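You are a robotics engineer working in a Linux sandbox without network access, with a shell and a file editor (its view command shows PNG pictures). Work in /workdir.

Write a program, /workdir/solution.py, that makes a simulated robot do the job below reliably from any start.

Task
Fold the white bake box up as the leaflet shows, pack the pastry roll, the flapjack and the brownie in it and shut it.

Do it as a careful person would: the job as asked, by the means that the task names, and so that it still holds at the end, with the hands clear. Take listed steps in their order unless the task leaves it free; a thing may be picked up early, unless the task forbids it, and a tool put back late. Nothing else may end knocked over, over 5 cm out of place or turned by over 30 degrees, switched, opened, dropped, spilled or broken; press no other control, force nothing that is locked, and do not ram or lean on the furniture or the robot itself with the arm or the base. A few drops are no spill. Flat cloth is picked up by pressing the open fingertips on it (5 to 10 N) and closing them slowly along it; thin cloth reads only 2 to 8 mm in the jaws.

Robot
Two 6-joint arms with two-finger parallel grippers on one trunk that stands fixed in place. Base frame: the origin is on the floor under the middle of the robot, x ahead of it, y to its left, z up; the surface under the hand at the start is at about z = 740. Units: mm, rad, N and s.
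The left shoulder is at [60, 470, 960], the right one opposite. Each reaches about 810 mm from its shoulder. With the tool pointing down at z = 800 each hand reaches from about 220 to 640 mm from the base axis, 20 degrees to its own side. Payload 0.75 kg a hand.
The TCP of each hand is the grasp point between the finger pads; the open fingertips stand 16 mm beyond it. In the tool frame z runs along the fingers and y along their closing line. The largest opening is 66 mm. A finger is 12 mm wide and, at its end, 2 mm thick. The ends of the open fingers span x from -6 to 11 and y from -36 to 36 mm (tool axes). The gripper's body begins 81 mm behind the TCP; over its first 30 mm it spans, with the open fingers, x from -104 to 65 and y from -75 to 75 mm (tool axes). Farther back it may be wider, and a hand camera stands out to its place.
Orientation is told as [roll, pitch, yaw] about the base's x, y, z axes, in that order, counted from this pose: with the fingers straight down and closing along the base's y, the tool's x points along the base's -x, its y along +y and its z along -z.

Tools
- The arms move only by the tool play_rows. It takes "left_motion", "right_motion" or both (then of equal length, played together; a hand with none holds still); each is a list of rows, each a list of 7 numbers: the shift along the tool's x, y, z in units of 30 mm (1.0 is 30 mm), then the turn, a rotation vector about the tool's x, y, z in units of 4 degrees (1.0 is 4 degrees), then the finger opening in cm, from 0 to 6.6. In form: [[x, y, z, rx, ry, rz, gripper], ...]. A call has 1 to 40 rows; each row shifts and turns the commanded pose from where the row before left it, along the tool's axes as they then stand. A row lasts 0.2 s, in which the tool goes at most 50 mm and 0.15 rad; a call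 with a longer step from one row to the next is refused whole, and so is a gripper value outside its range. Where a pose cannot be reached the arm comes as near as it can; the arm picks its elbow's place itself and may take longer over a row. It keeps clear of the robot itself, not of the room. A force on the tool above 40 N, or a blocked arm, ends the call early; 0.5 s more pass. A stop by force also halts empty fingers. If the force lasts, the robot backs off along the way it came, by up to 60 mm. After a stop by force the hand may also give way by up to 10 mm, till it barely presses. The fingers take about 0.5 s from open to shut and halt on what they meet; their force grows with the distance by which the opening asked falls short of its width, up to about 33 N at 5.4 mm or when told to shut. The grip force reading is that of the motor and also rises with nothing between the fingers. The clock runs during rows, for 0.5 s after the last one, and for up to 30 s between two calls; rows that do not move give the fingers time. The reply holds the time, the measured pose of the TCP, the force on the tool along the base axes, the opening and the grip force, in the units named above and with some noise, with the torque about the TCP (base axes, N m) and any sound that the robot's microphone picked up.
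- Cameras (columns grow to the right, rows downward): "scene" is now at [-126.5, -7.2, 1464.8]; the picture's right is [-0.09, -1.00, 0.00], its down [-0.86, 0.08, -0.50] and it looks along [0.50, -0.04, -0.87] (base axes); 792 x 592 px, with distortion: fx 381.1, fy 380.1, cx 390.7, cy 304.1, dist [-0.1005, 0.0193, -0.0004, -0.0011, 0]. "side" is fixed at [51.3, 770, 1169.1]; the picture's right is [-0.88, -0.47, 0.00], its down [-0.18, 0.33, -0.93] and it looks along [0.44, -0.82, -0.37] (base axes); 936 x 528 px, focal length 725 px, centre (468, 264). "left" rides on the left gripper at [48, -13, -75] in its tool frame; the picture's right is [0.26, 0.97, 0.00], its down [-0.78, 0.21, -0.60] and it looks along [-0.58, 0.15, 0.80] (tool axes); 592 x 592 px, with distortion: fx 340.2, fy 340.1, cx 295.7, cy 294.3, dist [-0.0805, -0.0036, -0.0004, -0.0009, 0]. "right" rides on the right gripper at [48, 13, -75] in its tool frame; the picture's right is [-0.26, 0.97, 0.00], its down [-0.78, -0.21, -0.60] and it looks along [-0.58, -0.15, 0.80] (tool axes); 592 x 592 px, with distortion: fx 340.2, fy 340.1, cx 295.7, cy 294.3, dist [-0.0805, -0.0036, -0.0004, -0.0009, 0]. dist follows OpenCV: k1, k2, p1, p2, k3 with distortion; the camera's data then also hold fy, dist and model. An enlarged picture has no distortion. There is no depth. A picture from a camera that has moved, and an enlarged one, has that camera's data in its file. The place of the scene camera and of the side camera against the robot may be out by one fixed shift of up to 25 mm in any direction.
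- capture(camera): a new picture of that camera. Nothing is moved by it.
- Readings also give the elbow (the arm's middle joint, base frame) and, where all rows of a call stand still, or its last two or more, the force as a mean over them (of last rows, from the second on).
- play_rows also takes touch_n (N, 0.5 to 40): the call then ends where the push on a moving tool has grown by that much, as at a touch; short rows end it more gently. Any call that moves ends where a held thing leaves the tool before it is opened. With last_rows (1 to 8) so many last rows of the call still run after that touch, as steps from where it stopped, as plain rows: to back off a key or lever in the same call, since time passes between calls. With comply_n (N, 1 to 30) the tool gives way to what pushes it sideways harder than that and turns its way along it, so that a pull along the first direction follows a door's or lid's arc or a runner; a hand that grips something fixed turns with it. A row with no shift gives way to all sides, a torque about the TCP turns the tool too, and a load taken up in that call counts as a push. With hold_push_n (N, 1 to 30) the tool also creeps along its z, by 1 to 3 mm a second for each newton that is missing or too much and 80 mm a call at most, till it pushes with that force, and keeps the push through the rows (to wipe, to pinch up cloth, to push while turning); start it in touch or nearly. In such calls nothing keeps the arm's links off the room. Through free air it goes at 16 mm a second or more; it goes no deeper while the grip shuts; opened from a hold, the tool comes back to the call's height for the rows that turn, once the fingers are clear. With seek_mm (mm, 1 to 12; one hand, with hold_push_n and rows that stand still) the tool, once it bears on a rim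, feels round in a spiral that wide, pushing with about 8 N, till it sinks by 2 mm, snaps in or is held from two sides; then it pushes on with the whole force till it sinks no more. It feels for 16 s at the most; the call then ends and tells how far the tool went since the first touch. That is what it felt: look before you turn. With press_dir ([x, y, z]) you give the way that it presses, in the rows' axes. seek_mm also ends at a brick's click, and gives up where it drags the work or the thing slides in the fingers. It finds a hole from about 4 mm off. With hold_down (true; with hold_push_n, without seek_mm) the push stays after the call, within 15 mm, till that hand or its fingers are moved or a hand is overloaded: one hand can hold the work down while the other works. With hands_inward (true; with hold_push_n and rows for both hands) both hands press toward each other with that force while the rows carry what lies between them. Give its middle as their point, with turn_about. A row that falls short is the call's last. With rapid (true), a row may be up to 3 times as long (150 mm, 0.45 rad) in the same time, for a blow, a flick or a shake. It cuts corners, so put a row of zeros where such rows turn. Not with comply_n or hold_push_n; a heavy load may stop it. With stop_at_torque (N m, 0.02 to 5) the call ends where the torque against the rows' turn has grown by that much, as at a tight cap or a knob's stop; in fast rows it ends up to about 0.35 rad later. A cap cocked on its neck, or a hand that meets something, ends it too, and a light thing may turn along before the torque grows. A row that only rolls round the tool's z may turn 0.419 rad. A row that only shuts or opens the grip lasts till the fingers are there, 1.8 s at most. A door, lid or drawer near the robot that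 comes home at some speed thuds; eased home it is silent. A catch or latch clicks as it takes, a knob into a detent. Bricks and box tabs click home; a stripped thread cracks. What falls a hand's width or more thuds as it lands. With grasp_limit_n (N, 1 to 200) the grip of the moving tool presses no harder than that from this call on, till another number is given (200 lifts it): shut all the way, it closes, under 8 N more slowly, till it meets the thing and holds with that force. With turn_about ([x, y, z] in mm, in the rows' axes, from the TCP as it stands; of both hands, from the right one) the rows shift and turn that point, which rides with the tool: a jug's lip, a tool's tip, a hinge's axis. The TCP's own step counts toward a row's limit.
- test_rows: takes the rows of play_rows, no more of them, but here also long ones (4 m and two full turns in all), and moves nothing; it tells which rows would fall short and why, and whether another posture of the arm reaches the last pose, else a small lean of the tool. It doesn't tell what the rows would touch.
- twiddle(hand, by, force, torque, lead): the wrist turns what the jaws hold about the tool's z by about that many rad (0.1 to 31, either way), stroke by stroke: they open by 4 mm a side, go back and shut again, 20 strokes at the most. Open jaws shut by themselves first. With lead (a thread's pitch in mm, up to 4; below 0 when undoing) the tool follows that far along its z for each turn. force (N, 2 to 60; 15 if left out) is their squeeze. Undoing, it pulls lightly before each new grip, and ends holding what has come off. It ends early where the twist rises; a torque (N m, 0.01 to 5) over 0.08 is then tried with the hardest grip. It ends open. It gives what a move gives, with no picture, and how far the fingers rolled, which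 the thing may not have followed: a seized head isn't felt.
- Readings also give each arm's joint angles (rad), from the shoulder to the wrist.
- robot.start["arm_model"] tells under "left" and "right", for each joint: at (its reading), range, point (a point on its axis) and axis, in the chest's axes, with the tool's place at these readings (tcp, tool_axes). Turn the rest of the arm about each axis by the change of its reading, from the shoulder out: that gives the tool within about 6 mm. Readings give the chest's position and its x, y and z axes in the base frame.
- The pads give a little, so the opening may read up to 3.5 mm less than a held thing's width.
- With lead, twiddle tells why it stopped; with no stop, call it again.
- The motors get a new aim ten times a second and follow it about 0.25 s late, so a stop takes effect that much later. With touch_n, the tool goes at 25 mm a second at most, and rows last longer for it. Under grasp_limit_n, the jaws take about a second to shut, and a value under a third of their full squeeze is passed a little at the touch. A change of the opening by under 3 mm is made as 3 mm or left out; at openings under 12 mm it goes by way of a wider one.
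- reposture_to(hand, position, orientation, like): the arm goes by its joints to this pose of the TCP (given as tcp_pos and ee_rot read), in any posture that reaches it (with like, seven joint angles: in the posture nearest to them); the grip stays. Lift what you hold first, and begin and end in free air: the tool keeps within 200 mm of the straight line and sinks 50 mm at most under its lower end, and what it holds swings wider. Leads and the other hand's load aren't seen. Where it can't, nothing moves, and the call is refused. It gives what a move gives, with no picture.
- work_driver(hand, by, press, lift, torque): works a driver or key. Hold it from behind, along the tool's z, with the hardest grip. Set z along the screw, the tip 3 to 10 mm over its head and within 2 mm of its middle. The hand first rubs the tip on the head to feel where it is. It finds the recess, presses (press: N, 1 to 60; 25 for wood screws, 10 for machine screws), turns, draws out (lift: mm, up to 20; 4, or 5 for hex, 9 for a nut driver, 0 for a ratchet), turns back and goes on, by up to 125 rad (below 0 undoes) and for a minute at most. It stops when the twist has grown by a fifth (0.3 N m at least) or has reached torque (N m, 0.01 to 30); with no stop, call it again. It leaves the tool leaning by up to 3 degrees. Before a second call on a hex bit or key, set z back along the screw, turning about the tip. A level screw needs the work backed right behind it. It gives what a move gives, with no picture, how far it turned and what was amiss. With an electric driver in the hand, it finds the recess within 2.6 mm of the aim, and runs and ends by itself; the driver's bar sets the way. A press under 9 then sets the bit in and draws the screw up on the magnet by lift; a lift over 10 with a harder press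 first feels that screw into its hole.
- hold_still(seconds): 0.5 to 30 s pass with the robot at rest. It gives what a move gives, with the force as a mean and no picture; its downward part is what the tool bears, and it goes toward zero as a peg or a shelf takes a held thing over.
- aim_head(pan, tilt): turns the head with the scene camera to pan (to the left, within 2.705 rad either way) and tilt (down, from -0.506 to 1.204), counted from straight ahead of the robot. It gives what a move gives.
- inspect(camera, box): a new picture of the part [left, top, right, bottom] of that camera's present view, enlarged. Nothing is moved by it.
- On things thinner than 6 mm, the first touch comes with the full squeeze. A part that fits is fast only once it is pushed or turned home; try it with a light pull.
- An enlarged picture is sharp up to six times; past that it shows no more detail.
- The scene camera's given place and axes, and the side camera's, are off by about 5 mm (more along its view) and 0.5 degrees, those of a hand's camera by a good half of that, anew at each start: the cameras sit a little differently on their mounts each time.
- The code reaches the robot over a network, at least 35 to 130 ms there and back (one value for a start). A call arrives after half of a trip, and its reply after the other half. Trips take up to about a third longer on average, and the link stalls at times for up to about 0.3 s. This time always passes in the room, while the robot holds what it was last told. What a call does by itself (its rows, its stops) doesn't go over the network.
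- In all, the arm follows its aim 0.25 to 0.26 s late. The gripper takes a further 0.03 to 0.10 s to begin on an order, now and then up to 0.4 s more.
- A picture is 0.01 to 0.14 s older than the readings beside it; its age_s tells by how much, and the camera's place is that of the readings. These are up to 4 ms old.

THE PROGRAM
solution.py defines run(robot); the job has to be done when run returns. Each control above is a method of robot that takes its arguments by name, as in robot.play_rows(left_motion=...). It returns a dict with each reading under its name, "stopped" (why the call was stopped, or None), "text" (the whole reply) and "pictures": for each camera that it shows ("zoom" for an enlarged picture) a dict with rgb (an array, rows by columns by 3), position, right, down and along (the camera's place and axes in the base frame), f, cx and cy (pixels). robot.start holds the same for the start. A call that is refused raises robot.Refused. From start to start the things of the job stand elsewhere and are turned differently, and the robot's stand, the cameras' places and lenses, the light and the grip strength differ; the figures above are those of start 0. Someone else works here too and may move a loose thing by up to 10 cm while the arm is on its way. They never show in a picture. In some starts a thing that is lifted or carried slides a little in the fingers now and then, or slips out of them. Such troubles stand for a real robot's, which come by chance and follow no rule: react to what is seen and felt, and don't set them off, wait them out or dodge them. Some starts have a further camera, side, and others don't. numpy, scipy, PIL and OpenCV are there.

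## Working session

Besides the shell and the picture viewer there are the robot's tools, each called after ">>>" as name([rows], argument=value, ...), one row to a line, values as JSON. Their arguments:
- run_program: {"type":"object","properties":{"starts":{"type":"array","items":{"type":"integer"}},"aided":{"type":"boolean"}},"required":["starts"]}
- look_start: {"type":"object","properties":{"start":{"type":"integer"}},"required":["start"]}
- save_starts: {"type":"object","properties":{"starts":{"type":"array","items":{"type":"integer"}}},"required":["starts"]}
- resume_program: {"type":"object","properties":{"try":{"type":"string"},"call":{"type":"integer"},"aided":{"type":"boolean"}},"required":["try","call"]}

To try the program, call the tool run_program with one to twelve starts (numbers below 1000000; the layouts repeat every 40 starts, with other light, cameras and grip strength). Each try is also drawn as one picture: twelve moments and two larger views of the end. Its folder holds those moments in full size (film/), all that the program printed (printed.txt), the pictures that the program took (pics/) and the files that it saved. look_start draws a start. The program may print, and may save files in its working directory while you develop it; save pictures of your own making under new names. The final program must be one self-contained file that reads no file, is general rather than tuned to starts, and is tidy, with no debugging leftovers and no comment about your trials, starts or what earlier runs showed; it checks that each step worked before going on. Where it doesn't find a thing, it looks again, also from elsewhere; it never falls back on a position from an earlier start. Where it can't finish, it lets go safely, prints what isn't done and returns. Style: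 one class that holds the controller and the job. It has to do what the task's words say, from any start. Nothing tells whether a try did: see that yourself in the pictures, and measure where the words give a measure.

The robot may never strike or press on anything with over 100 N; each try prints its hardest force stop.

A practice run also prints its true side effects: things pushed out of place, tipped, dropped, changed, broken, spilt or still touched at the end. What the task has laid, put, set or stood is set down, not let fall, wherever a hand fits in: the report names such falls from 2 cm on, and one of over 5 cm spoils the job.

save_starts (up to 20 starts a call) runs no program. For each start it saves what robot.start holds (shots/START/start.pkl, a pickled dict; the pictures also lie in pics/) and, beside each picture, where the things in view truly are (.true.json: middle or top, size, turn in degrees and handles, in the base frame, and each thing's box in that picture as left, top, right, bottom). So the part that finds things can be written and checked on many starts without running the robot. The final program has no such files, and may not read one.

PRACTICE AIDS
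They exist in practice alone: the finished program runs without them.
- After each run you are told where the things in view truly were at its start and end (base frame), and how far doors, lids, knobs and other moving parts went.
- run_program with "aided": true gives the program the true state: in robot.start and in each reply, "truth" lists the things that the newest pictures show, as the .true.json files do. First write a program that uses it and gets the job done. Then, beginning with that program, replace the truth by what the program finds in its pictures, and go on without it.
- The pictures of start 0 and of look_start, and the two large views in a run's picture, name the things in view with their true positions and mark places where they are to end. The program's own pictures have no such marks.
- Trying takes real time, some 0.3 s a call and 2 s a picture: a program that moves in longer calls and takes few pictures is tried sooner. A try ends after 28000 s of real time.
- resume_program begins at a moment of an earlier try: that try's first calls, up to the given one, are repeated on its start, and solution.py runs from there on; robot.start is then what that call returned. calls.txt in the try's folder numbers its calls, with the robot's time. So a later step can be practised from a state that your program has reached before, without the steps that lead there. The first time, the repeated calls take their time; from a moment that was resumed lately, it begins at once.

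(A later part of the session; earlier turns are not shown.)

```bash
cd /workdir; ./rs 080 2>&1 | head -150
```

```text
## 080_start40: ended at step 19 call 1010 time 2364.6
[897] TROUBLE the lid does not give way
0:0 1:0 2:2 3:3 4:0 5:0 6:4 7:2 8:2 9:3 10:1 11:4 12:4 13:3 14:1 15:1 16:1 17:1 18:4
## 080_start41: ended at step 19 call 1103 time 2655.1
[449]   STOP stopped in row 2 (right hand): the force on the tool passed its limit at 40 N (the readings are from after the stop); the comma
[451] TROUBLE stopped in row 2 (right hand): the force on the tool passed its limit at 40 N (the readings are from after the stop); the comm
[639]   STOP stopped in row 2 (right hand): the force on the tool passed its limit at 40 N (the readings are from after the stop); the comma
[641] TROUBLE stopped in row 2 (right hand): the force on the tool passed its limit at 40 N (the readings are from after the stop); the comm
0:0 1:0 2:1 3:3 4:0 5:0 6:4 7:2 8:2 9:3 10:5 11:4 12:4 13:3 14:1 15:1 16:1 17:1 18:1
## 080_start45: ended at step 7 call 317 time 688.9
[305] TROUBLE the right arm cannot follow
[309]   STOP stopped in row 4 (left hand): the force on the tool passed its limit at 40 N (the readings are from after the stop); the comman
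[315]   STOP stopped in row 3 (left hand): the force on the tool passed its limit at 40 N (the readings are from after the stop); the comman
0:0 1:0 2:2 3:3 4:0 5:0 6:4 7:1
## 080_start46: ended at step 19 call 1050 time 2369.3
[489]   STOP stopped in row 2 (right hand): the force on the tool passed its limit at 40 N (the readings are from after the stop); the comma
[491] TROUBLE stopped in row 2 (right hand): the force on the tool passed its limit at 40 N (the readings are from after the stop); the comm
0:0 1:0 2:1 3:4 4:0 5:0 6:6 7:2 8:2 9:2 10:1 11:8 12:5 13:3 14:1 15:1 16:1 17:1 18:1
## 080_start47: ended at step 19 call 928 time 2163.4
0:0 1:0 2:2 3:3 4:0 5:0 6:3 7:2 8:2 9:2 10:2 11:4 12:4 13:4 14:1 15:1 16:1 17:1 18:1
## 080_start48: ended at step 19 call 930 time 2174.7
0:0 1:0 2:2 3:3 4:0 5:0 6:4 7:2 8:2 9:2 10:1 11:5 12:5 13:4 14:1 15:1 16:1 17:1 18:1
## 080_start49: ended at step 19 call 1019 time 2318.6
0:0 1:0 2:0 3:5 4:0 5:0 6:5 7:2 8:2 9:2 10:1 11:5 12:7 13:5 14:1 15:1 16:1 17:1 18:1
## 080_start50: ended at step 19 call 1079 time 2497.1
[470]   STOP stopped in row 3 (left hand): the force on the tool passed its limit at 40 N (the readings are from after the stop); the comman
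[472] TROUBLE stopped in row 3 (left hand): the force on the tool passed its limit at 40 N (the readings are from after the stop); the comma
[571]   STOP stopped in row 2 (right hand): the force on the tool passed its limit at 44 N (the readings are from after the stop); the comma
[573] TROUBLE stopped in row 2 (right hand): the force on the tool passed its limit at 44 N (the readings are from after the stop); the comm
0:0 1:0 2:2 3:3 4:0 5:0 6:6 7:2 8:2 9:2 10:4 11:5 12:5 13:3 14:1 15:1 16:1 17:1 18:1
## 080_start51: ended at step 19 call 1132 time 2707.4
[527]   STOP stopped in row 2 (right hand): the force on the tool passed its limit at 40 N (the readings are from after the stop); the comma
[529] TROUBLE stopped in row 2 (right hand): the force on the tool passed its limit at 40 N (the readings are from after the stop); the comm
[581]   STOP stopped in row 1 (left hand): the force on the tool passed its limit at 50 N (the readings are from after the stop); the comman
[583] TROUBLE stopped in row 1 (left hand): the force on the tool passed its limit at 50 N (the readings are from after the stop); the comma
0:0 1:0 2:2 3:3 4:0 5:0 6:4 7:2 8:2 9:2 10:5 11:5 12:4 13:3 14:1 15:1 16:1 17:1 18:2
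## 080_start52: ended at step 19 call 896 time 2151.5
[437]   STOP stopped in row 2 (right hand): the force on the tool passed its limit at 40 N (the readings are from after the stop); the comma
[439] TROUBLE stopped in row 2 (right hand): the force on the tool passed its limit at 40 N (the readings are from after the stop); the comm
0:0 1:0 2:1 3:4 4:0 5:0 6:3 7:2 8:2 9:2 10:2 11:4 12:4 13:3 14:1 15:1 16:1 17:1 18:1
## 080_start53: ended at step 19 call 877 time 2038.3
0:0 1:0 2:1 3:4 4:0 5:0 6:3 7:2 8:2 9:3 10:1 11:5 12:5 13:3 14:1 15:1 16:1 17:1 18:1
## 080_start54: ended at step 12 call 901 time 1913.0
[765] TROUBLE the panel is not between the fingers
[799] TROUBLE the panel is not between the fingers
[833] TROUBLE the panel is not between the fingers
[867] TROUBLE the panel is not between the fingers
[888] TROUBLE the panel is not between the fingers
0:0 1:0 2:1 3:3 4:0 5:0 6:5 7:2 8:2 9:3 10:1 11:6 12:12
```

```bash
cd /workdir; cat src/p3.py
```

```text
    # ------------------------------------------------------------ moving the box

    def insist(self, done, act, tries=4, measure=None):
        """Acts until done() holds; after a try that went wrong the hands draw back and the box is measured anew."""
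        for _ in range(tries):
            if done():
                return
            try:
                act()
            except self.troubles as trouble:
                print(f'trying again, as {trouble}')
                self.withdraw()
                doubtful = [name for name in HINGES if self.doubt[name] > 5]
                measure() if measure and doubtful else self.survey(*doubtful)
        if not done():
            raise RuntimeError(f'{tries} tries did not do it')

    def misplaced(self, target):
        return np.hypot(*(self.box - target)[:2]) + 2.5 * abs(wrap(self.box[2] - target[2]))

    def draw_near(self):
        """Presses the fingertips on the flat blank and draws it, without turning it, to where it is easy to reach."""
        def target():
            return np.array([408 + max(0, -0.8 * wrap(self.box[2], 180)), FOR_WALLS[1], self.box[2]])

        def act():
            flip = self.best_flip(lambda f: [self.pose((0, -30, CARD), 90 + f)])
            self.hover(lambda: self.pose((0, -30, CARD), 90 + flip, opening=66), height=60)
            self.land(RIGHT, self.pose((0, -30, CARD), 90 + flip, opening=66), 5)
            self.box = target()
            self.move(RIGHT, self.pose((0, -30, CARD), 90 + flip), speed=60)
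            self.survey()

        self.insist(lambda: self.misplaced(target()) < 30, act)

    def place(self, target, tolerance=12):
        self.insist(lambda: self.misplaced(target) < tolerance, lambda: self.carry_box(target), 7)

    def carry_box(self, target):
        """Pinches a side wall that stands, the nearer if both do, and slides the box by it towards the target."""
        wall, sx = ('right side', -1) if self.angle['right side'] > 60 else ('left side', 1)
        turn = wrap(target[2] - self.box[2])
        end = np.array([*(target[:2] if abs(turn) < 80 else self.box[:2]), self.box[2] + np.clip(turn, -80, 80)])

        def pose(flip, box=None):
            box = self.box if box is None else box
            return placed(self.spot(wall, (sx * 121, 0, 0)), box), rz(box[2]) @ tilted(90 + flip), 22

        flip = self.best_flip(lambda f: [pose(f, box) for box in np.linspace(self.box, end, 4)])
        self.hover(lambda: pose(flip), height=max(85, self.box_height() + 25))
        self.descend(RIGHT, pose(flip))
        self.squeeze(RIGHT, 0, 15)
        if self.opening(RIGHT) < 0.9 or self.lag(RIGHT)[2] > 8:
            raise RuntimeError('the wall is not between the fingers')
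        self.move(RIGHT, *[pose(flip, box)[:2] for box in np.linspace(self.box, end, 4)[1:]], speed=80, spin=0.3)
        self.box = end
        self.squeeze(RIGHT, 22)
        self.survey()

    # ------------------------------------------------------------ creasing

    def hinge(self, name):
        """A point of a hinge that lies flat, the way to its panel's free edge, and the distance to that edge."""
        _, at, way, shape = PANELS[name]
        length = 54.8 if name == 'top' else max((np.array(shape) - at) @ way)
        return np.array([*at, CARD]), np.array([*way, 0.]), length

    def crease(self, name, least, rest, station=None):
        """Folds a panel up, with the box at a station, till it stays at no less than the least angle."""
        def over(flip):
            at, way, length = self.hinge(name)
            return self.stand(at - way * 8, bearing(way), 0, 66, flip)

        def act():
            if station is None:
                self.draw_near()
            else:
                self.place(station, 32 if rounds else 12)
            rounds.append(name)
            at, way, _ = self.hinge(name)
            flip = self.best_flip(lambda f: [self.stand(at - way * 15, bearing(way), roll, 50, f)
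                                             for roll in (0, 20, 40)])
            if np.linalg.norm(self.aim(RIGHT) - over(flip)[0]) > 120:
                self.hover(lambda: over(flip), name, height=max(80, self.box_height() + 25))
            if self.angle[name] < (29 if len(rounds) < 5 else 22):
                self.pry(name, flip, len(misses))
            elif self.angle[name] < 66:
                self.bend(name, flip, rest / KEPT_SHARE)
            else:
                self.stroke(name, flip, rest / KEPT_SHARE)
            self.hover(lambda: over(flip), name)
            if self.angle[name] < 6:
                misses.append(name)

        rounds, misses = [], []
        self.insist(lambda: self.angle[name] >= least, act, 12)

    def pry(self, name, flip, misses):
        """One fingertip stands on the card by the hinge; the other pinches the free edge and rolls it up."""
        at, way, length = self.hinge(name)
        angle = self.angle[name]
        width = min(66, length * cos(angle) + 19)
        gap = min(7.5, (width - length * cos(angle)) / 2)
        foot, inward = at + way * (length * cos(angle) + gap - width), -rz(self.box[2]) @ way
        level = (0.7, 1.5, -0.1, 2.3, -0.9)[misses % 5] - np.degrees(CARD / width)

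        def pose(roll, width, opening=None):
            return self.stand(foot, bearing(way), roll, width, flip, opening)

        def load(roll):
            return 3 * inward - (10.5 + 2 * sin(roll)) * EZ

        def holds():
            return self.last['right_finger_force'] > 2

        self.land(RIGHT, pose(level, width), 8)
        limit = min(self.reach(lambda r: pose(r, 40), range(0, 54, 2)) - 2, 40 if name == 'top' else 20 + 6 * angle)
        self.move(RIGHT, pose(level, width - gap, width - gap - 7), (), (None, None, None, 3 * inward - 9 * EZ),
                  grasp_limit_n=8)
        if holds():
            now, roll = self.opening(RIGHT), 7
            self.expect(name, angle + 8, 15)
            self.move(RIGHT, (*pose(3, now, now - 7), load(0)), pose(roll, now, now - 7),
                      spin=0.1 if angle < 6 else 0.2)
            while holds() and roll < limit:
                now, roll = self.opening(RIGHT), min(roll + 15, limit)
                self.move(RIGHT, (*pose(roll, now - 2, now - 9), load(roll)), spin=0.22)
            if holds():
                self.wait(4)
            now = self.opening(RIGHT)
            self.expect(name, max(angle, 0.55 * (angle + 1.2 * roll) - 2), 12)
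            self.move(RIGHT, (*pose(roll / 2, now, now - 4), -7 * EZ))
            self.move(RIGHT, (*pose(roll / 2, width), -2 * EZ), speed=15)
        self.squeeze(RIGHT, width)
        self.move(RIGHT, (*pose(0, width), ZERO))

    def bend(self, name, flip, peak):
        """Grips a raised panel by its faces, close to the hinge, and bends it on."""
        at, way, length = self.hinge(name)

        def pose(roll, opening=None):
            return self.stand(at + 13 * (cos(roll) * EZ - sin(roll) * way), bearing(way), roll, 0, flip, opening)

        roll, width = np.clip(self.angle[name] - 60, -17, 0), min(60, length * cos(self.angle[name]) + 16)
        outer = at + way * (length * cos(self.angle[name]) + 9) + 2 * EZ
        self.descend(RIGHT, self.stand(outer - (way * cos(roll) + EZ * sin(roll)) * width, bearing(way), roll, width,
                                       flip))
        self.doubt[name] = 30
        self.move(RIGHT, pose(roll, 0), (), (), speed=25, grasp_limit_n=24)
        self.wait(1)
        self.move(RIGHT, pose(0))
        if not 0.9 < self.opening(RIGHT) < 18:
            raise RuntimeError('the panel is not between the fingers')
        most = self.reach(pose, range(0, int(min(peak - 89, 55)), 2))
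        self.move(RIGHT, pose(min(most, 11)), pose(min(most, 22)), spin=0.35)
        if self.opening(RIGHT) > 6:
            most = min(most, 22)
            self.expect(name, 45, 15)
        else:
            self.move(RIGHT, *[pose(roll) for roll in np.linspace(min(most, 22), most, 4)[1:]], spin=0.35)
            self.expect(name, KEPT_SHARE * (90 + most), 10)
        self.wait(8)
        self.move(RIGHT, pose(most / 2), pose(0))
        self.squeeze(RIGHT, 20 + length * cos(self.angle[name]))

    def stroke(self, name, flip, peak):
        """One fingertip stands on the card inside the hinge; the other sweeps the raised panel over towards it."""
        at, way, length = self.hinge(name)

        def edge(angle):
            return -length * cos(angle) - 1.5 * sin(angle), length * sin(angle) - 1.5 * cos(angle) - 1.5

        def touching(angle, most):
            """Roll and opening at which the moving finger holds the panel at this angle."""
            x, z = edge(angle)
            far, slope = np.hypot(inside - x, z), bearing((inside - x, z))
            roll = most if angle > 120 else min(most, slope - np.degrees(np.arcsin(min(14 / far, 1))))
            if angle < roll + 85:
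                return roll, far * (cos(slope - roll) - 0.095 * sin(slope - roll))
            return roll, (inside * sin(angle) + 1.5 + 1.5 * cos(angle)) / sin(angle - roll)

        def pose(roll, width, opening=None):
            return self.stand(at - way * inside, bearing(way), roll, min(width, 66), flip, opening)

        start = self.angle[name]
        x, z = edge(start)
        inside = min(length - 4, np.sqrt(63.5 ** 2 - z * z) + x)
        roll, width = touching(start, min(38, start - 52))
        self.land(RIGHT, pose(roll, width + 6), 8)
        most, inward = self.reach(lambda r: pose(r, 25), range(int(roll), 40, 2)) - 1, -rz(self.box[2]) @ way
        slant = np.tan(np.radians(most + 5))
        peak = min(peak, max(a for a in range(90, 170) if edge(a)[0] < inside + edge(a)[1] * slant))
        self.expect(name, KEPT_SHARE * peak, 15)
        for angle in (*np.arange(start + 12, peak - 8, 20), peak):
            roll, width = touching(angle, min(most, angle - 52))
            self.move(RIGHT, (*pose(roll, width, width - 1), 2 * inward - 9 * EZ), spin=0.25, speed=20,
                      grasp_limit_n=200)
            if self.lag(RIGHT)[2] > 9:
                raise RuntimeError('the finger is caught on the edge')
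        self.wait(8)
        roll, width = touching(max(start, KEPT_SHARE * peak), most)
        tip, tool, grip = pose(roll, width + 7)
        self.move(RIGHT, (None, None, None, ZERO), (tip + 5 * EZ, tool, grip), speed=25)

    # ------------------------------------------------------------ the walls

    def fold_other_side(self):
        name = min(SIDES, key=self.angle.get)
        self.crease(name, 77, 88, FOR_WALLS + (25 * EX if name == 'right side' else ZERO))

    def pin(self, point, lean=33):
        """The left hand holds the card down with its shut fingertips."""
        pose = self.leaning(LEFT, point, lean)
        self.travel(LEFT, pose, 78)
        self.land(LEFT, pose, 9, grasp_limit_n=10)

    def fold_ear(self, name, sx, sy):
        """Grips an ear from above and swings it far in, while the left hand holds the blank."""
        wall = PANELS[name][0]

        def pose(angle, flip, upright=None, opening=None):
            point = self.spot(name, (sx * 125.5, sy * 106.7, 0), {name: angle, wall: upright or self.angle[wall]})
            return self.pose(point, sy * (sx * angle - 90) + flip, opening=opening)

        if not self.load[LEFT].any():
            self.place(FOR_WALLS)
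            self.pin((-sx * 64, 158, CARD))
        start, peak = self.angle[name], 148 - 5 * sy
        flip = self.best_flip(lambda f: [pose(a, f) for a in np.linspace(start, peak, 6)])
        self.hover(lambda: pose(start, flip, opening=24))
        self.descend(RIGHT, pose(start, flip))
        self.doubt[name] = 40
        self.squeeze(RIGHT, 0, 5)
        if self.opening(RIGHT) < 0.9 or self.lag(RIGHT)[2] > 8:
            raise RuntimeError('the ear is not between the fingers')
        self.move(RIGHT, *[pose(a, flip, 92) for a in np.linspace(start, peak, 11)[1:]])
        self.wait(8)
        self.move(RIGHT, *[pose(a, flip, 90) for a in np.linspace(peak, 0.6 * peak, 5)[1:]])
        self.squeeze(RIGHT, 16)
        self.expect(name, KEPT_SHARE * peak, 8)
        self.rise(RIGHT, 80)
        self.look(name, hand=RIGHT)

    def fold_ears(self, side, sx):
        for name, sy in ((f'{side} front ear', 1), (f'{side} back ear', -1)):
            self.insist(lambda: self.angle[name] > 60, lambda: self.fold_ear(name, sx, sy))
        self.park(LEFT)

    def raise_front(self):
        """The right hand holds the base while the left slides a finger under the inner wall and lifts the front."""
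        def anchor(flip):
            return self.stand((0, -15, CARD), 90, 30, 0, flip)

        def pose(y, z, width=46):
            tool = rz(self.box[2]) @ ry(-10) @ rx(-np.interp(y, (70, 110), (48, 38))) @ DOWN
            return self.world((-15, y, z)) - tool[:, 1] * width / 2, tool, width

        if self.angle['front'] < 10:
            self.crease('top', 12, 20, FOR_WALLS)
        self.place(FOR_WALLS, 20)
        flip = self.best_flip(lambda f: [anchor(f)])
        self.hover(lambda: anchor(flip), height=max(80, self.box_height() + 20))
        self.land(RIGHT, anchor(flip), 11)
        _, y, z = self.spot('inner', (0, 180, -1.5))
        low = max(3.5, z - 24)
        under = y - 0.78 * (z - low)
        reach, turn = np.hypot(under - 74, low), bearing((under - 74, low))
        path = [(74 + min(r, reach) * cos(a), min(r, reach) * sin(a))
                for r, a in ((95, 11), (87, 23), (77, 42), (73, 60), (72, 78), (72, 96)) if a > turn + 4]
        self.travel(LEFT, pose(y + 9, low, 60), 90)
        self.move(LEFT, pose(y + 9, low + 8, 60), grasp_limit_n=200)
        self.settle(LEFT)
        self.expect('front', 52, 15)
        self.expect('top', self.angle['top'] + 8, 8)
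        self.move(LEFT, pose(y + 7, low, 60), pose(under, low, 60), *[pose(*point) for point in path], speed=35)
        self.wait(8)
        self.move(LEFT, pose(95, 68), pose(118, 52), pose(149, 92), speed=60)
        self.rise(LEFT, 140)
        self.survey('front')

    def fold_over(self):
        """The right hand holds the back down while the left folds the inner wall over the ears, into the box.

        One fingertip keeps the front wall nearly upright from outside while the other does the folding; that one sets
        the upper crease first, by pressing close to it. Then both hold the wall shut, with its tabs over their slots.
        """
        def anchor(flip):
            return self.pose((0, -100, CARD), 90 + flip, 25, -90, 56)

        def pose(inside, roll, width):
            tool = rz(self.box[2]) @ ry(0.5 * roll - 25) @ rx(-roll) @ DOWN
            return self.world(inside) + tool[:, 1] * width / 2, tool, width

        def folding(force, top, inner, along, roll, gap=0):
            inside = self.spot('inner', (-38, 131.9 + along, -2.7), {'front': 90, 'top': top, 'inner': inner})
            return (*pose(inside, roll, (75.5 + gap - inside[1]) / cos(roll)), -force * EZ)

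        self.place(FOR_LOCKING, 10)
< truncated lines 299-325 >
...lip = min((0, 180), key=lambda f: np.linalg.norm(ridge(f)[1] - self.tip_pose(RIGHT, self.goal[RIGHT])[1]))
        self.move(RIGHT, ridge(flip, -50, 80), ridge(flip, 68, 75), grasp_limit_n=200)
        self.land(RIGHT, ridge(flip), 8)
        for force in (14, 20, 25, 30):
            if force < 15 or not self.clicked:
                self.push(RIGHT, force)
        self.move(LEFT, (None, None, 16, ZERO), (None, None, 45), ())
        self.push(RIGHT, 17)
        self.rise(RIGHT, 75)
        self.move(RIGHT, ridge(flip, -50, 80))
        self.rise(LEFT, 120)
        self.doubt.update(dict.fromkeys(SIDES, 4))
        if not self.clicked:
            return self.measure_front()
        for name in HINGES:
            if name in ('front', 'top', 'inner') or self.angle[name] > 50:
                self.expect(name, 90, 1.5)
        self.survey()

    def measure_front(self):
        self.choose([dict(front=90, top=82, inner=98)] + [
            dict(front=front, top=top, inner=inner) for front in (50, 58, 66, 74)
            for top, inner in ((25, 0), (40, 5), (55, 10), (60, 25), (60, 45), (60, 65))])
        self.survey()

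    def raise_back(self):
        """The left hand holds the base while the right takes the far wing and swings back wall and lid up."""
        def pose(back, flip, opening=None):
            point = self.spot('left wing', (108.8, -195, 0), {'back': back})
            return self.pose(point, 90 + flip, back - 40, 90, opening)

        self.place(FOR_PACKING)
        start = self.angle['back']
        flip = self.best_flip(lambda f: [pose(back, f) for back in (start, 40, 74)])
        self.pin((-30, 5, CARD), 32)
        self.look()
        tip, tool, _ = pose(start, flip)
        self.travel(RIGHT, (tip - 80 * tool[:, 2], tool, 30), 90)
        self.move(RIGHT, (tip - 60 * tool[:, 2],), (tip,), speed=70)
        self.squeeze(RIGHT, 0, 10)
        if self.opening(RIGHT) < 0.9:
            raise RuntimeError('the wing is not between the fingers')
        self.expect('back', 34, 15)
        self.move(RIGHT, *[pose(back, flip) for back in np.linspace(start, 74, 11)], speed=60)
        self.wait(8)
        self.move(RIGHT, *[pose(back, flip) for back in np.linspace(74, 38, 5)], speed=60)
        self.squeeze(RIGHT, 26)
        tip, tool, _ = pose(38, flip)
        self.move(RIGHT, (tip - 90 * tool[:, 2],))
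        self.survey('back')

    # ------------------------------------------------------------ packing

    def grasp(self, name):
        """The best pose for the left hand at a bake, and its lean: along the bake, askew only for reach."""
        x, y, yaw = self.bakes[name]
        options = []
        for turn, lean, tilt, skew in itertools.product(range(0, 360, 90 if name == 'brownie' else 180), (30, 38, 45),
                                                        (0, -6, 6, -12, 12), (0, -10, 10, -20, 20)):
            tool = rz(yaw + turn + skew) @ rx(tilt) @ ry(-lean) @ DOWN
            centre = np.array([x, y, TABLE + 4 + BAKES[name][2] / 2])
            tip = centre + tool[:, 2] * (BAKES[name][2] / 2 - 9 - abs(tilt) / 5) / cos(lean)
            body, q = tip + HAND_CORNERS @ tool.T, self.solve(LEFT, tip, tool)
            if q is not None and np.linalg.norm(body[-1] - SHOULDER[LEFT]) < 594:
                over_deck = (body[:, 0] < 210) & (body[:, 2] < 875)
                cost = lean / 4 + abs(tilt) + 1.5 * abs(skew) + 100 * over_deck.any() + 20 * (abs(q[5]) > 2.6)
                cost += 6 * unit(tool[:2, 2]) @ unit((SHOULDER[LEFT] - tip)[:2]) + 15 * (body[:4, 1].min() < 0)
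                options.append((cost, turn, lean, tilt, skew))
        if not options:
            raise RuntimeError(f'the {name} is out of reach')
        _, turn, lean, tilt, skew = min(options)

        def pose(place, tilt=0, lean=lean):
            tool = rz(place[2]) @ rx(tilt) @ ry(-lean) @ DOWN
            centre = np.array([*place[:2], TABLE + 4 + BAKES[name][2] / 2])
            return centre + tool[:, 2] * (BAKES[name][2] / 2 - 9 - abs(tilt) / 5) / cos(lean), tool

        return pose, turn + skew, tilt

    def put(self, name):
        """Takes a bake, with a soft grip, and sets it down in its lane of the box."""
        self.park(RIGHT)
        pose, turn, tilt = self.grasp(name)
        in_box = np.abs(self.local(placed(ZERO, self.bakes[name]))[:2]).max() < 85
        tip, tool = pose(self.bakes[name] + (0, 0, turn), tilt)
        back = -unit(tool[:, 2] * (1, 1, 0))
        self.travel(LEFT, (tip + 25 * back, tool, min(66, BAKES[name][1] + (12 if in_box else 22))), 85)
        self.move(LEFT, (tip + 25 * back + (60 if in_box else 42) * EZ,))
        self.settle(LEFT)
        place, mark, _ = fit_bake(self.colour_view(LEFT), name, self.bakes[name], 3)
        if mark < 1.3 and not in_box:
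            known = self.bakes[name]
            self.find_bakes(name)
            if np.abs(self.bakes[name] - known)[:2].max() > 5:
                return
            self.travel(LEFT, (tip, tool, min(66, BAKES[name][1] + 22)), 85)
        elif not in_box:
            tip = tip + np.clip(place - self.bakes[name], -9, 9) * (0.5, 0.5, 0)
        self.move(LEFT, (tip + 30 * EZ,), (tip,), speed=40)
        self.squeeze(LEFT, 0, 5)
        width = self.opening(LEFT)
        if width < 15:
            self.squeeze(LEFT, 60)
            return self.find_bakes(name)
        self.carrying = True
        self.move(LEFT, (tip + 40 * EZ,), speed=50)
        tip, tool = pose((*self.world((BAKES[name][5], -6, 0))[:2], self.box[2] - 90))
        self.rise(LEFT, 82)
        self.swing(LEFT, tip + 70 * EZ, tool)
        self.move(LEFT, (tip + 32 * EZ,), speed=50)
        self.settle(LEFT)
        if self.opening(LEFT) < 15:
            raise RuntimeError('it has slipped out of the fingers')
        self.move(LEFT, (tip,), speed=25)
        self.carrying = False
        self.squeeze(LEFT, self.opening(LEFT) + 9)
        self.move(LEFT, (tip + 75 * EZ,), speed=50)

    def spread(self):
        """Opens the fingers between the two long bakes, to make room for the brownie."""
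        tip, tool, _ = self.pose((0, -10, 12), -90, 30, 90)
        self.travel(LEFT, (tip, tool, 0), 82)
        self.move(LEFT, (tip + 25 * EZ,), speed=60)
        self.settle(LEFT)
        self.move(LEFT, (tip,), speed=30)
        self.move(LEFT, *[(None, None, opening) for opening in range(4, 57, 4)], grasp_limit_n=6)
        self.move(LEFT, (None, None, 44), (tip + 70 * EZ,), speed=60)

    def packed(self, name, neatly=True):
        """Whether a bake is seen to lie in the box, clear of the lid's wings and flap, and neatly in its lane."""
        self.find_bakes(name)
        x, y, _ = self.local(placed(ZERO, self.bakes[name]))
        lane, askew = BAKES[name][5], abs(wrap(self.bakes[name][2] - self.box[2] - 90, 180))
        inside = abs(x) < 72 and -36 < y < 24
        if not neatly or name == 'brownie':
            return inside and (not neatly or abs(x) < 20)
        return inside and x * np.sign(lane) > 30 and (askew < 10 or abs(x) > 48)

    def pack(self, name):
        def act():
            self.place(FOR_PACKING, 25)
            if name == 'brownie' and not self.packed(name, False):
                self.spread()
            self.put(name)
            self.survey()

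        self.insist(lambda: self.packed(name), act, 6)

    # ------------------------------------------------------------ shutting

    def press(self, pose, force):
        self.move(RIGHT, (*pose, -force * EZ), speed=35)
        if self.lag(RIGHT)[2] > 10:
            raise RuntimeError('the lid does not give way')

    def sweep_lid(self, flip):
        """The right hand swings back wall and lid over, while the left keeps the box from sliding.

        A lid that is creased already is pushed close to its hinge, or its wings would come down on the ears.
        """
        def sweep(back, lid, along, lean, width=0, off=2.5):
            finger = self.spot('lid', (0, -125 - along, -off), {'back': back, 'lid': max(lid, self.angle['lid'])})
            return self.stand(finger - width * np.array([0, cos(lean), sin(lean)]), 90, lean, width, flip)

        back, lid, ahead = self.angle['back'], self.angle['lid'], rz(self.box[2]) @ EY
        if lid < 25:
            lean = min(70, 150 - back - lid)
            path = [(back, 0, 122, lean), (70, 0, 114, min(lean, 62)), (90, 0, 110, min(lean, 58)), (90, 12, 106, 56),
                    (90, 25, 102, 54), (90, 36, 96, 50), (90, 48, 90, 45), (90, 48, 46, 32)]
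        else:
            path = [(back, lid, 16, 48), (max(back, 70), lid + 4, 28, 40), (90, lid + 4, 43, 32), (90, 48, 43, 32)]
        stop, tool, _ = self.pose((0, 77, 40), -90, 48, 90)
        self.travel(LEFT, (stop + 25 * ahead, tool, 40), 90)
        self.move(LEFT, (stop + 12 * ahead,), (stop,), speed=50, grasp_limit_n=200)
        self.settle(LEFT)
        tip, tool, _ = sweep(*path[0], 0, 22)
        self.swing(RIGHT, tip - 60 * ahead + 40 * EZ, tool, 0)
        self.move(RIGHT, (tip,), grasp_limit_n=200)
        self.settle(RIGHT)
        self.doubt.update(dict.fromkeys(('back', 'lid', 'flap'), 25))
        for step in (*path, (90, 48, 43, 32, 65)):
            self.press(sweep(*step), 0)
        self.press(self.stand((0, -90, 40), 90, 42, 64, flip), 0)

    def tuck_flap(self, flip):
        """The right hand backs the rear wall while the left, astride the flap's hinge, takes the flap into the box."""
        def backing(lid):
            roll = 90 - lid + np.degrees(np.arcsin((1.5 - 1.5 * cos(lid) + 14.5 * sin(lid)) / 62))
            return self.stand((0, -75.5, 38), 90, roll, 62, flip)

        def astride(lid, flap, along=26, off=1.5):
            point = self.spot('flap', (0, -263.2 - along, -off), {'back': 89, 'lid': lid, 'flap': flap})
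            tool = rz(self.box[2]) @ rx(35 - lid) @ DOWN
            return self.world(point) - tool[:, 1] * 16.5, tool, 33

        flap, ahead = self.angle['flap'], rz(self.box[2]) @ EY
        self.press(backing(max(50, min(self.angle['lid'], 58))), 0)
        self.press(backing(58), 2)
        lid = np.clip(56.5 - 1.2 * self.lag(RIGHT)[2], 52, 63)
        tip, tool, grip = astride(lid, flap, 31, 16)
        self.move(LEFT, (self.aim(LEFT) + 30 * ahead,), (tip + 70 * ahead + 10 * EZ, tool, grip), (tip,))
        self.settle(LEFT)
        self.move(LEFT, *[astride(lid, *step) for step in np.linspace((flap, 31), (110, 26), 5)], speed=30)
        self.move(LEFT, *[astride(angle, 110) for angle in np.linspace(lid, 77, 4)[1:]], speed=30)
        for angle in (68, 78):
            self.press(backing(angle), 4)
        tip, tool, _ = astride(77, 110)
        self.move(LEFT, (tip - 20 * tool[:, 2], None, 36), (tip - 50 * tool[:, 2],), speed=50)
        self.press(backing(86), 4)

    def leave_lid(self, flip):
        """Both hands back away before they rise, so that a lid which springs up again cannot hook on them."""
        tip, tool = self.tip_pose(LEFT, self.goal[LEFT])
        self.move(LEFT, (tip - 60 * tool[:, 2],), speed=60)
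        x, y, z = self.local(self.aim(RIGHT))
        if abs(x) < 60:
            self.move(RIGHT, (self.world((x, y - 6, z + 10)), None, None, ZERO), speed=20)
            self.move(RIGHT, *[self.pose((0, behind, height), flip, lean, -90)
                               for behind, height, lean in ((-170, 95, 40), (-270, 110, 55)) if behind < y], speed=70)

    def shut_lid(self):
        flip = self.best_flip(lambda f: [self.stand((0, y, z), 90, lean, 0, f)
                                         for y, z, lean in ((-220, 90, 68), (-78, 162, 58), (-50, 50, 15))])
        try:
            self.sweep_lid(flip)
            self.tuck_flap(flip)
        finally:
            self.leave_lid(flip)
        self.measure_lid()

    def measure_lid(self):
        self.choose([dict(back=88, lid=lid, flap=88) for lid in (92, 86, 80, 74)]
                    + [dict(back=back, lid=lid, flap=55) for back in range(34, 67, 8) for lid in range(0, 57, 8)])
        self.survey('lid', *['flap'] * int(self.angle['back'] < 75))

    def press_lid(self):
        """Presses the tucked lid down level with the rim."""
        flip = self.best_flip(lambda f: [self.pose((0, 50, 54), 90 + f)])
        self.hover(lambda: self.pose((0, 50, 54), 90 + flip, opening=50), height=self.box_height() + 40)
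        tip, tool, grip = self.pose((0, 50, 54), 90 + flip, opening=50)
        self.descend(RIGHT, (tip + 25 * EZ, tool, grip))
        self.settle(RIGHT)
        self.move(RIGHT, (tip, None, None, -1 * EZ), speed=20)
        self.wait(10)
        self.expect('lid', 92, 8)
        self.survey('lid')

    def shut(self):
        def raised():
            return 180 - self.angle['back'] - self.angle['lid']

        def act():
            if raised() > 17:
                self.place(FOR_PACKING, 25)
                self.shut_lid()
            else:
                self.press_lid()

        self.insist(lambda: raised() < 2.5, act, 6, self.measure_lid)

    # ------------------------------------------------------------ the job

    def steps(self):
        return [
            ('find the flat box', self.find_blank),
            ('measure the right arm', lambda: self.calibrate(RIGHT)),
            ('draw the box near', self.draw_near),
            ('fold up the nearer side', lambda: self.crease(SIDES[int(cos(self.box[2]) < 0)], 77, 88)),
            ('turn the box square', lambda: self.place(FOR_WALLS)),
            ('measure both arms', lambda: self.calibrate(RIGHT, LEFT)),
            ('fold up the other side', self.fold_other_side),
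            ('fold in the right ears', lambda: self.fold_ears('right', -1)),
            ('fold in the left ears', lambda: self.fold_ears('left', 1)),
            ('raise the front wall', lambda: self.insist(lambda: self.angle['front'] > 38, self.raise_front)),
            ('lock the front wall', lambda: self.insist(lambda: self.clicked, self.lock_front, 5, self.measure_front)),
            ('fold the right wing', lambda: self.crease('right wing', 88, 94, FOR_NEAR_WING)),
            ('fold the left wing', lambda: self.crease('left wing', 88, 94, FOR_FAR_WING)),
            ('fold the flap', lambda: self.crease('flap', 50, 58, FOR_FLAP)),
            ('raise the back wall', lambda: self.insist(lambda: self.angle['back'] > 24, self.raise_back)),
            *[(f'pack the {name}', lambda name=name: self.pack(name)) for name in BAKES],
            ('shut the lid', self.shut),
        ]

    def work(self):
        steps = self.steps()
        try:
            while steps:
                steps[0][1]()
                print(f'done: {steps.pop(0)[0]}')
        except self.troubles as trouble:
            print(f'stopped, as {trouble}; not done: {", ".join(name for name, _ in steps)}')
            try:
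                self.withdraw()
            except self.troubles as trouble:
                print(f'the hands could not be drawn back: {trouble}')


def run(robot):
    BakeBoxJob(robot).work()
```

```bash
cd /workdir; sed -n 296,330p src/p3.py
```

```text
            return (*pose(inside, roll, (75.5 + gap - inside[1]) / cos(roll)), -force * EZ)

        self.place(FOR_LOCKING, 10)
        flip = self.best_flip(lambda f: [anchor(f)])
        self.hover(lambda: anchor(flip), height=125)
        self.land(RIGHT, anchor(flip), 10)
        self.look()
        first = pose((-38, self.spot('inner', (0, 165, 0))[1] + 16, 74), 42, 56)
        self.travel(LEFT, first, 115)
        self.move(LEFT, first, grasp_limit_n=200)
        self.settle(LEFT)
        self.doubt.update(dict.fromkeys(('front', 'top', 'inner'), 25))
        self.move(LEFT, pose((-38, 75, 78), 42, 58), folding(0, 62, 0, 37, 42, 4), speed=40)
        self.move(LEFT, folding(5, 82, 0, 25, 30, 3), speed=40)
        self.move(LEFT, folding(10, 104, 0, 16, 22, 1), speed=30)
        self.wait(8)
        for step in ((9, 100, 12, 25, 12), (6, 98, 35, 33, 0), (3, 97, 55, 38, 0)):
            self.move(LEFT, folding(*step), speed=40)
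        tip, tool, _ = pose((-38, 65.5, 17), 0, 10)
        self.move(LEFT, (tip, tool, 0, -3 * EZ), (), (), speed=30)
        self.squeeze(LEFT, 0, 9)

    def lock_front(self):
        """Folds the front wall over and, while the left hand holds it shut, presses its top till the tabs click."""
        def ridge(flip, y=68, z=54):
            return self.pose((66, y, z), 55 + flip, 28, -35, 0)

        self.fold_over()
        self.rise(RIGHT, 80)
        flip = min((0, 180), key=lambda f: np.linalg.norm(ridge(f)[1] - self.tip_pose(RIGHT, self.goal[RIGHT])[1]))
        self.move(RIGHT, ridge(flip, -50, 80), ridge(flip, 68, 75), grasp_limit_n=200)
        self.land(RIGHT, ridge(flip), 8)
        for force in (14, 20, 25, 30):
            if force < 15 or not self.clicked:
                self.push(RIGHT, force)
```

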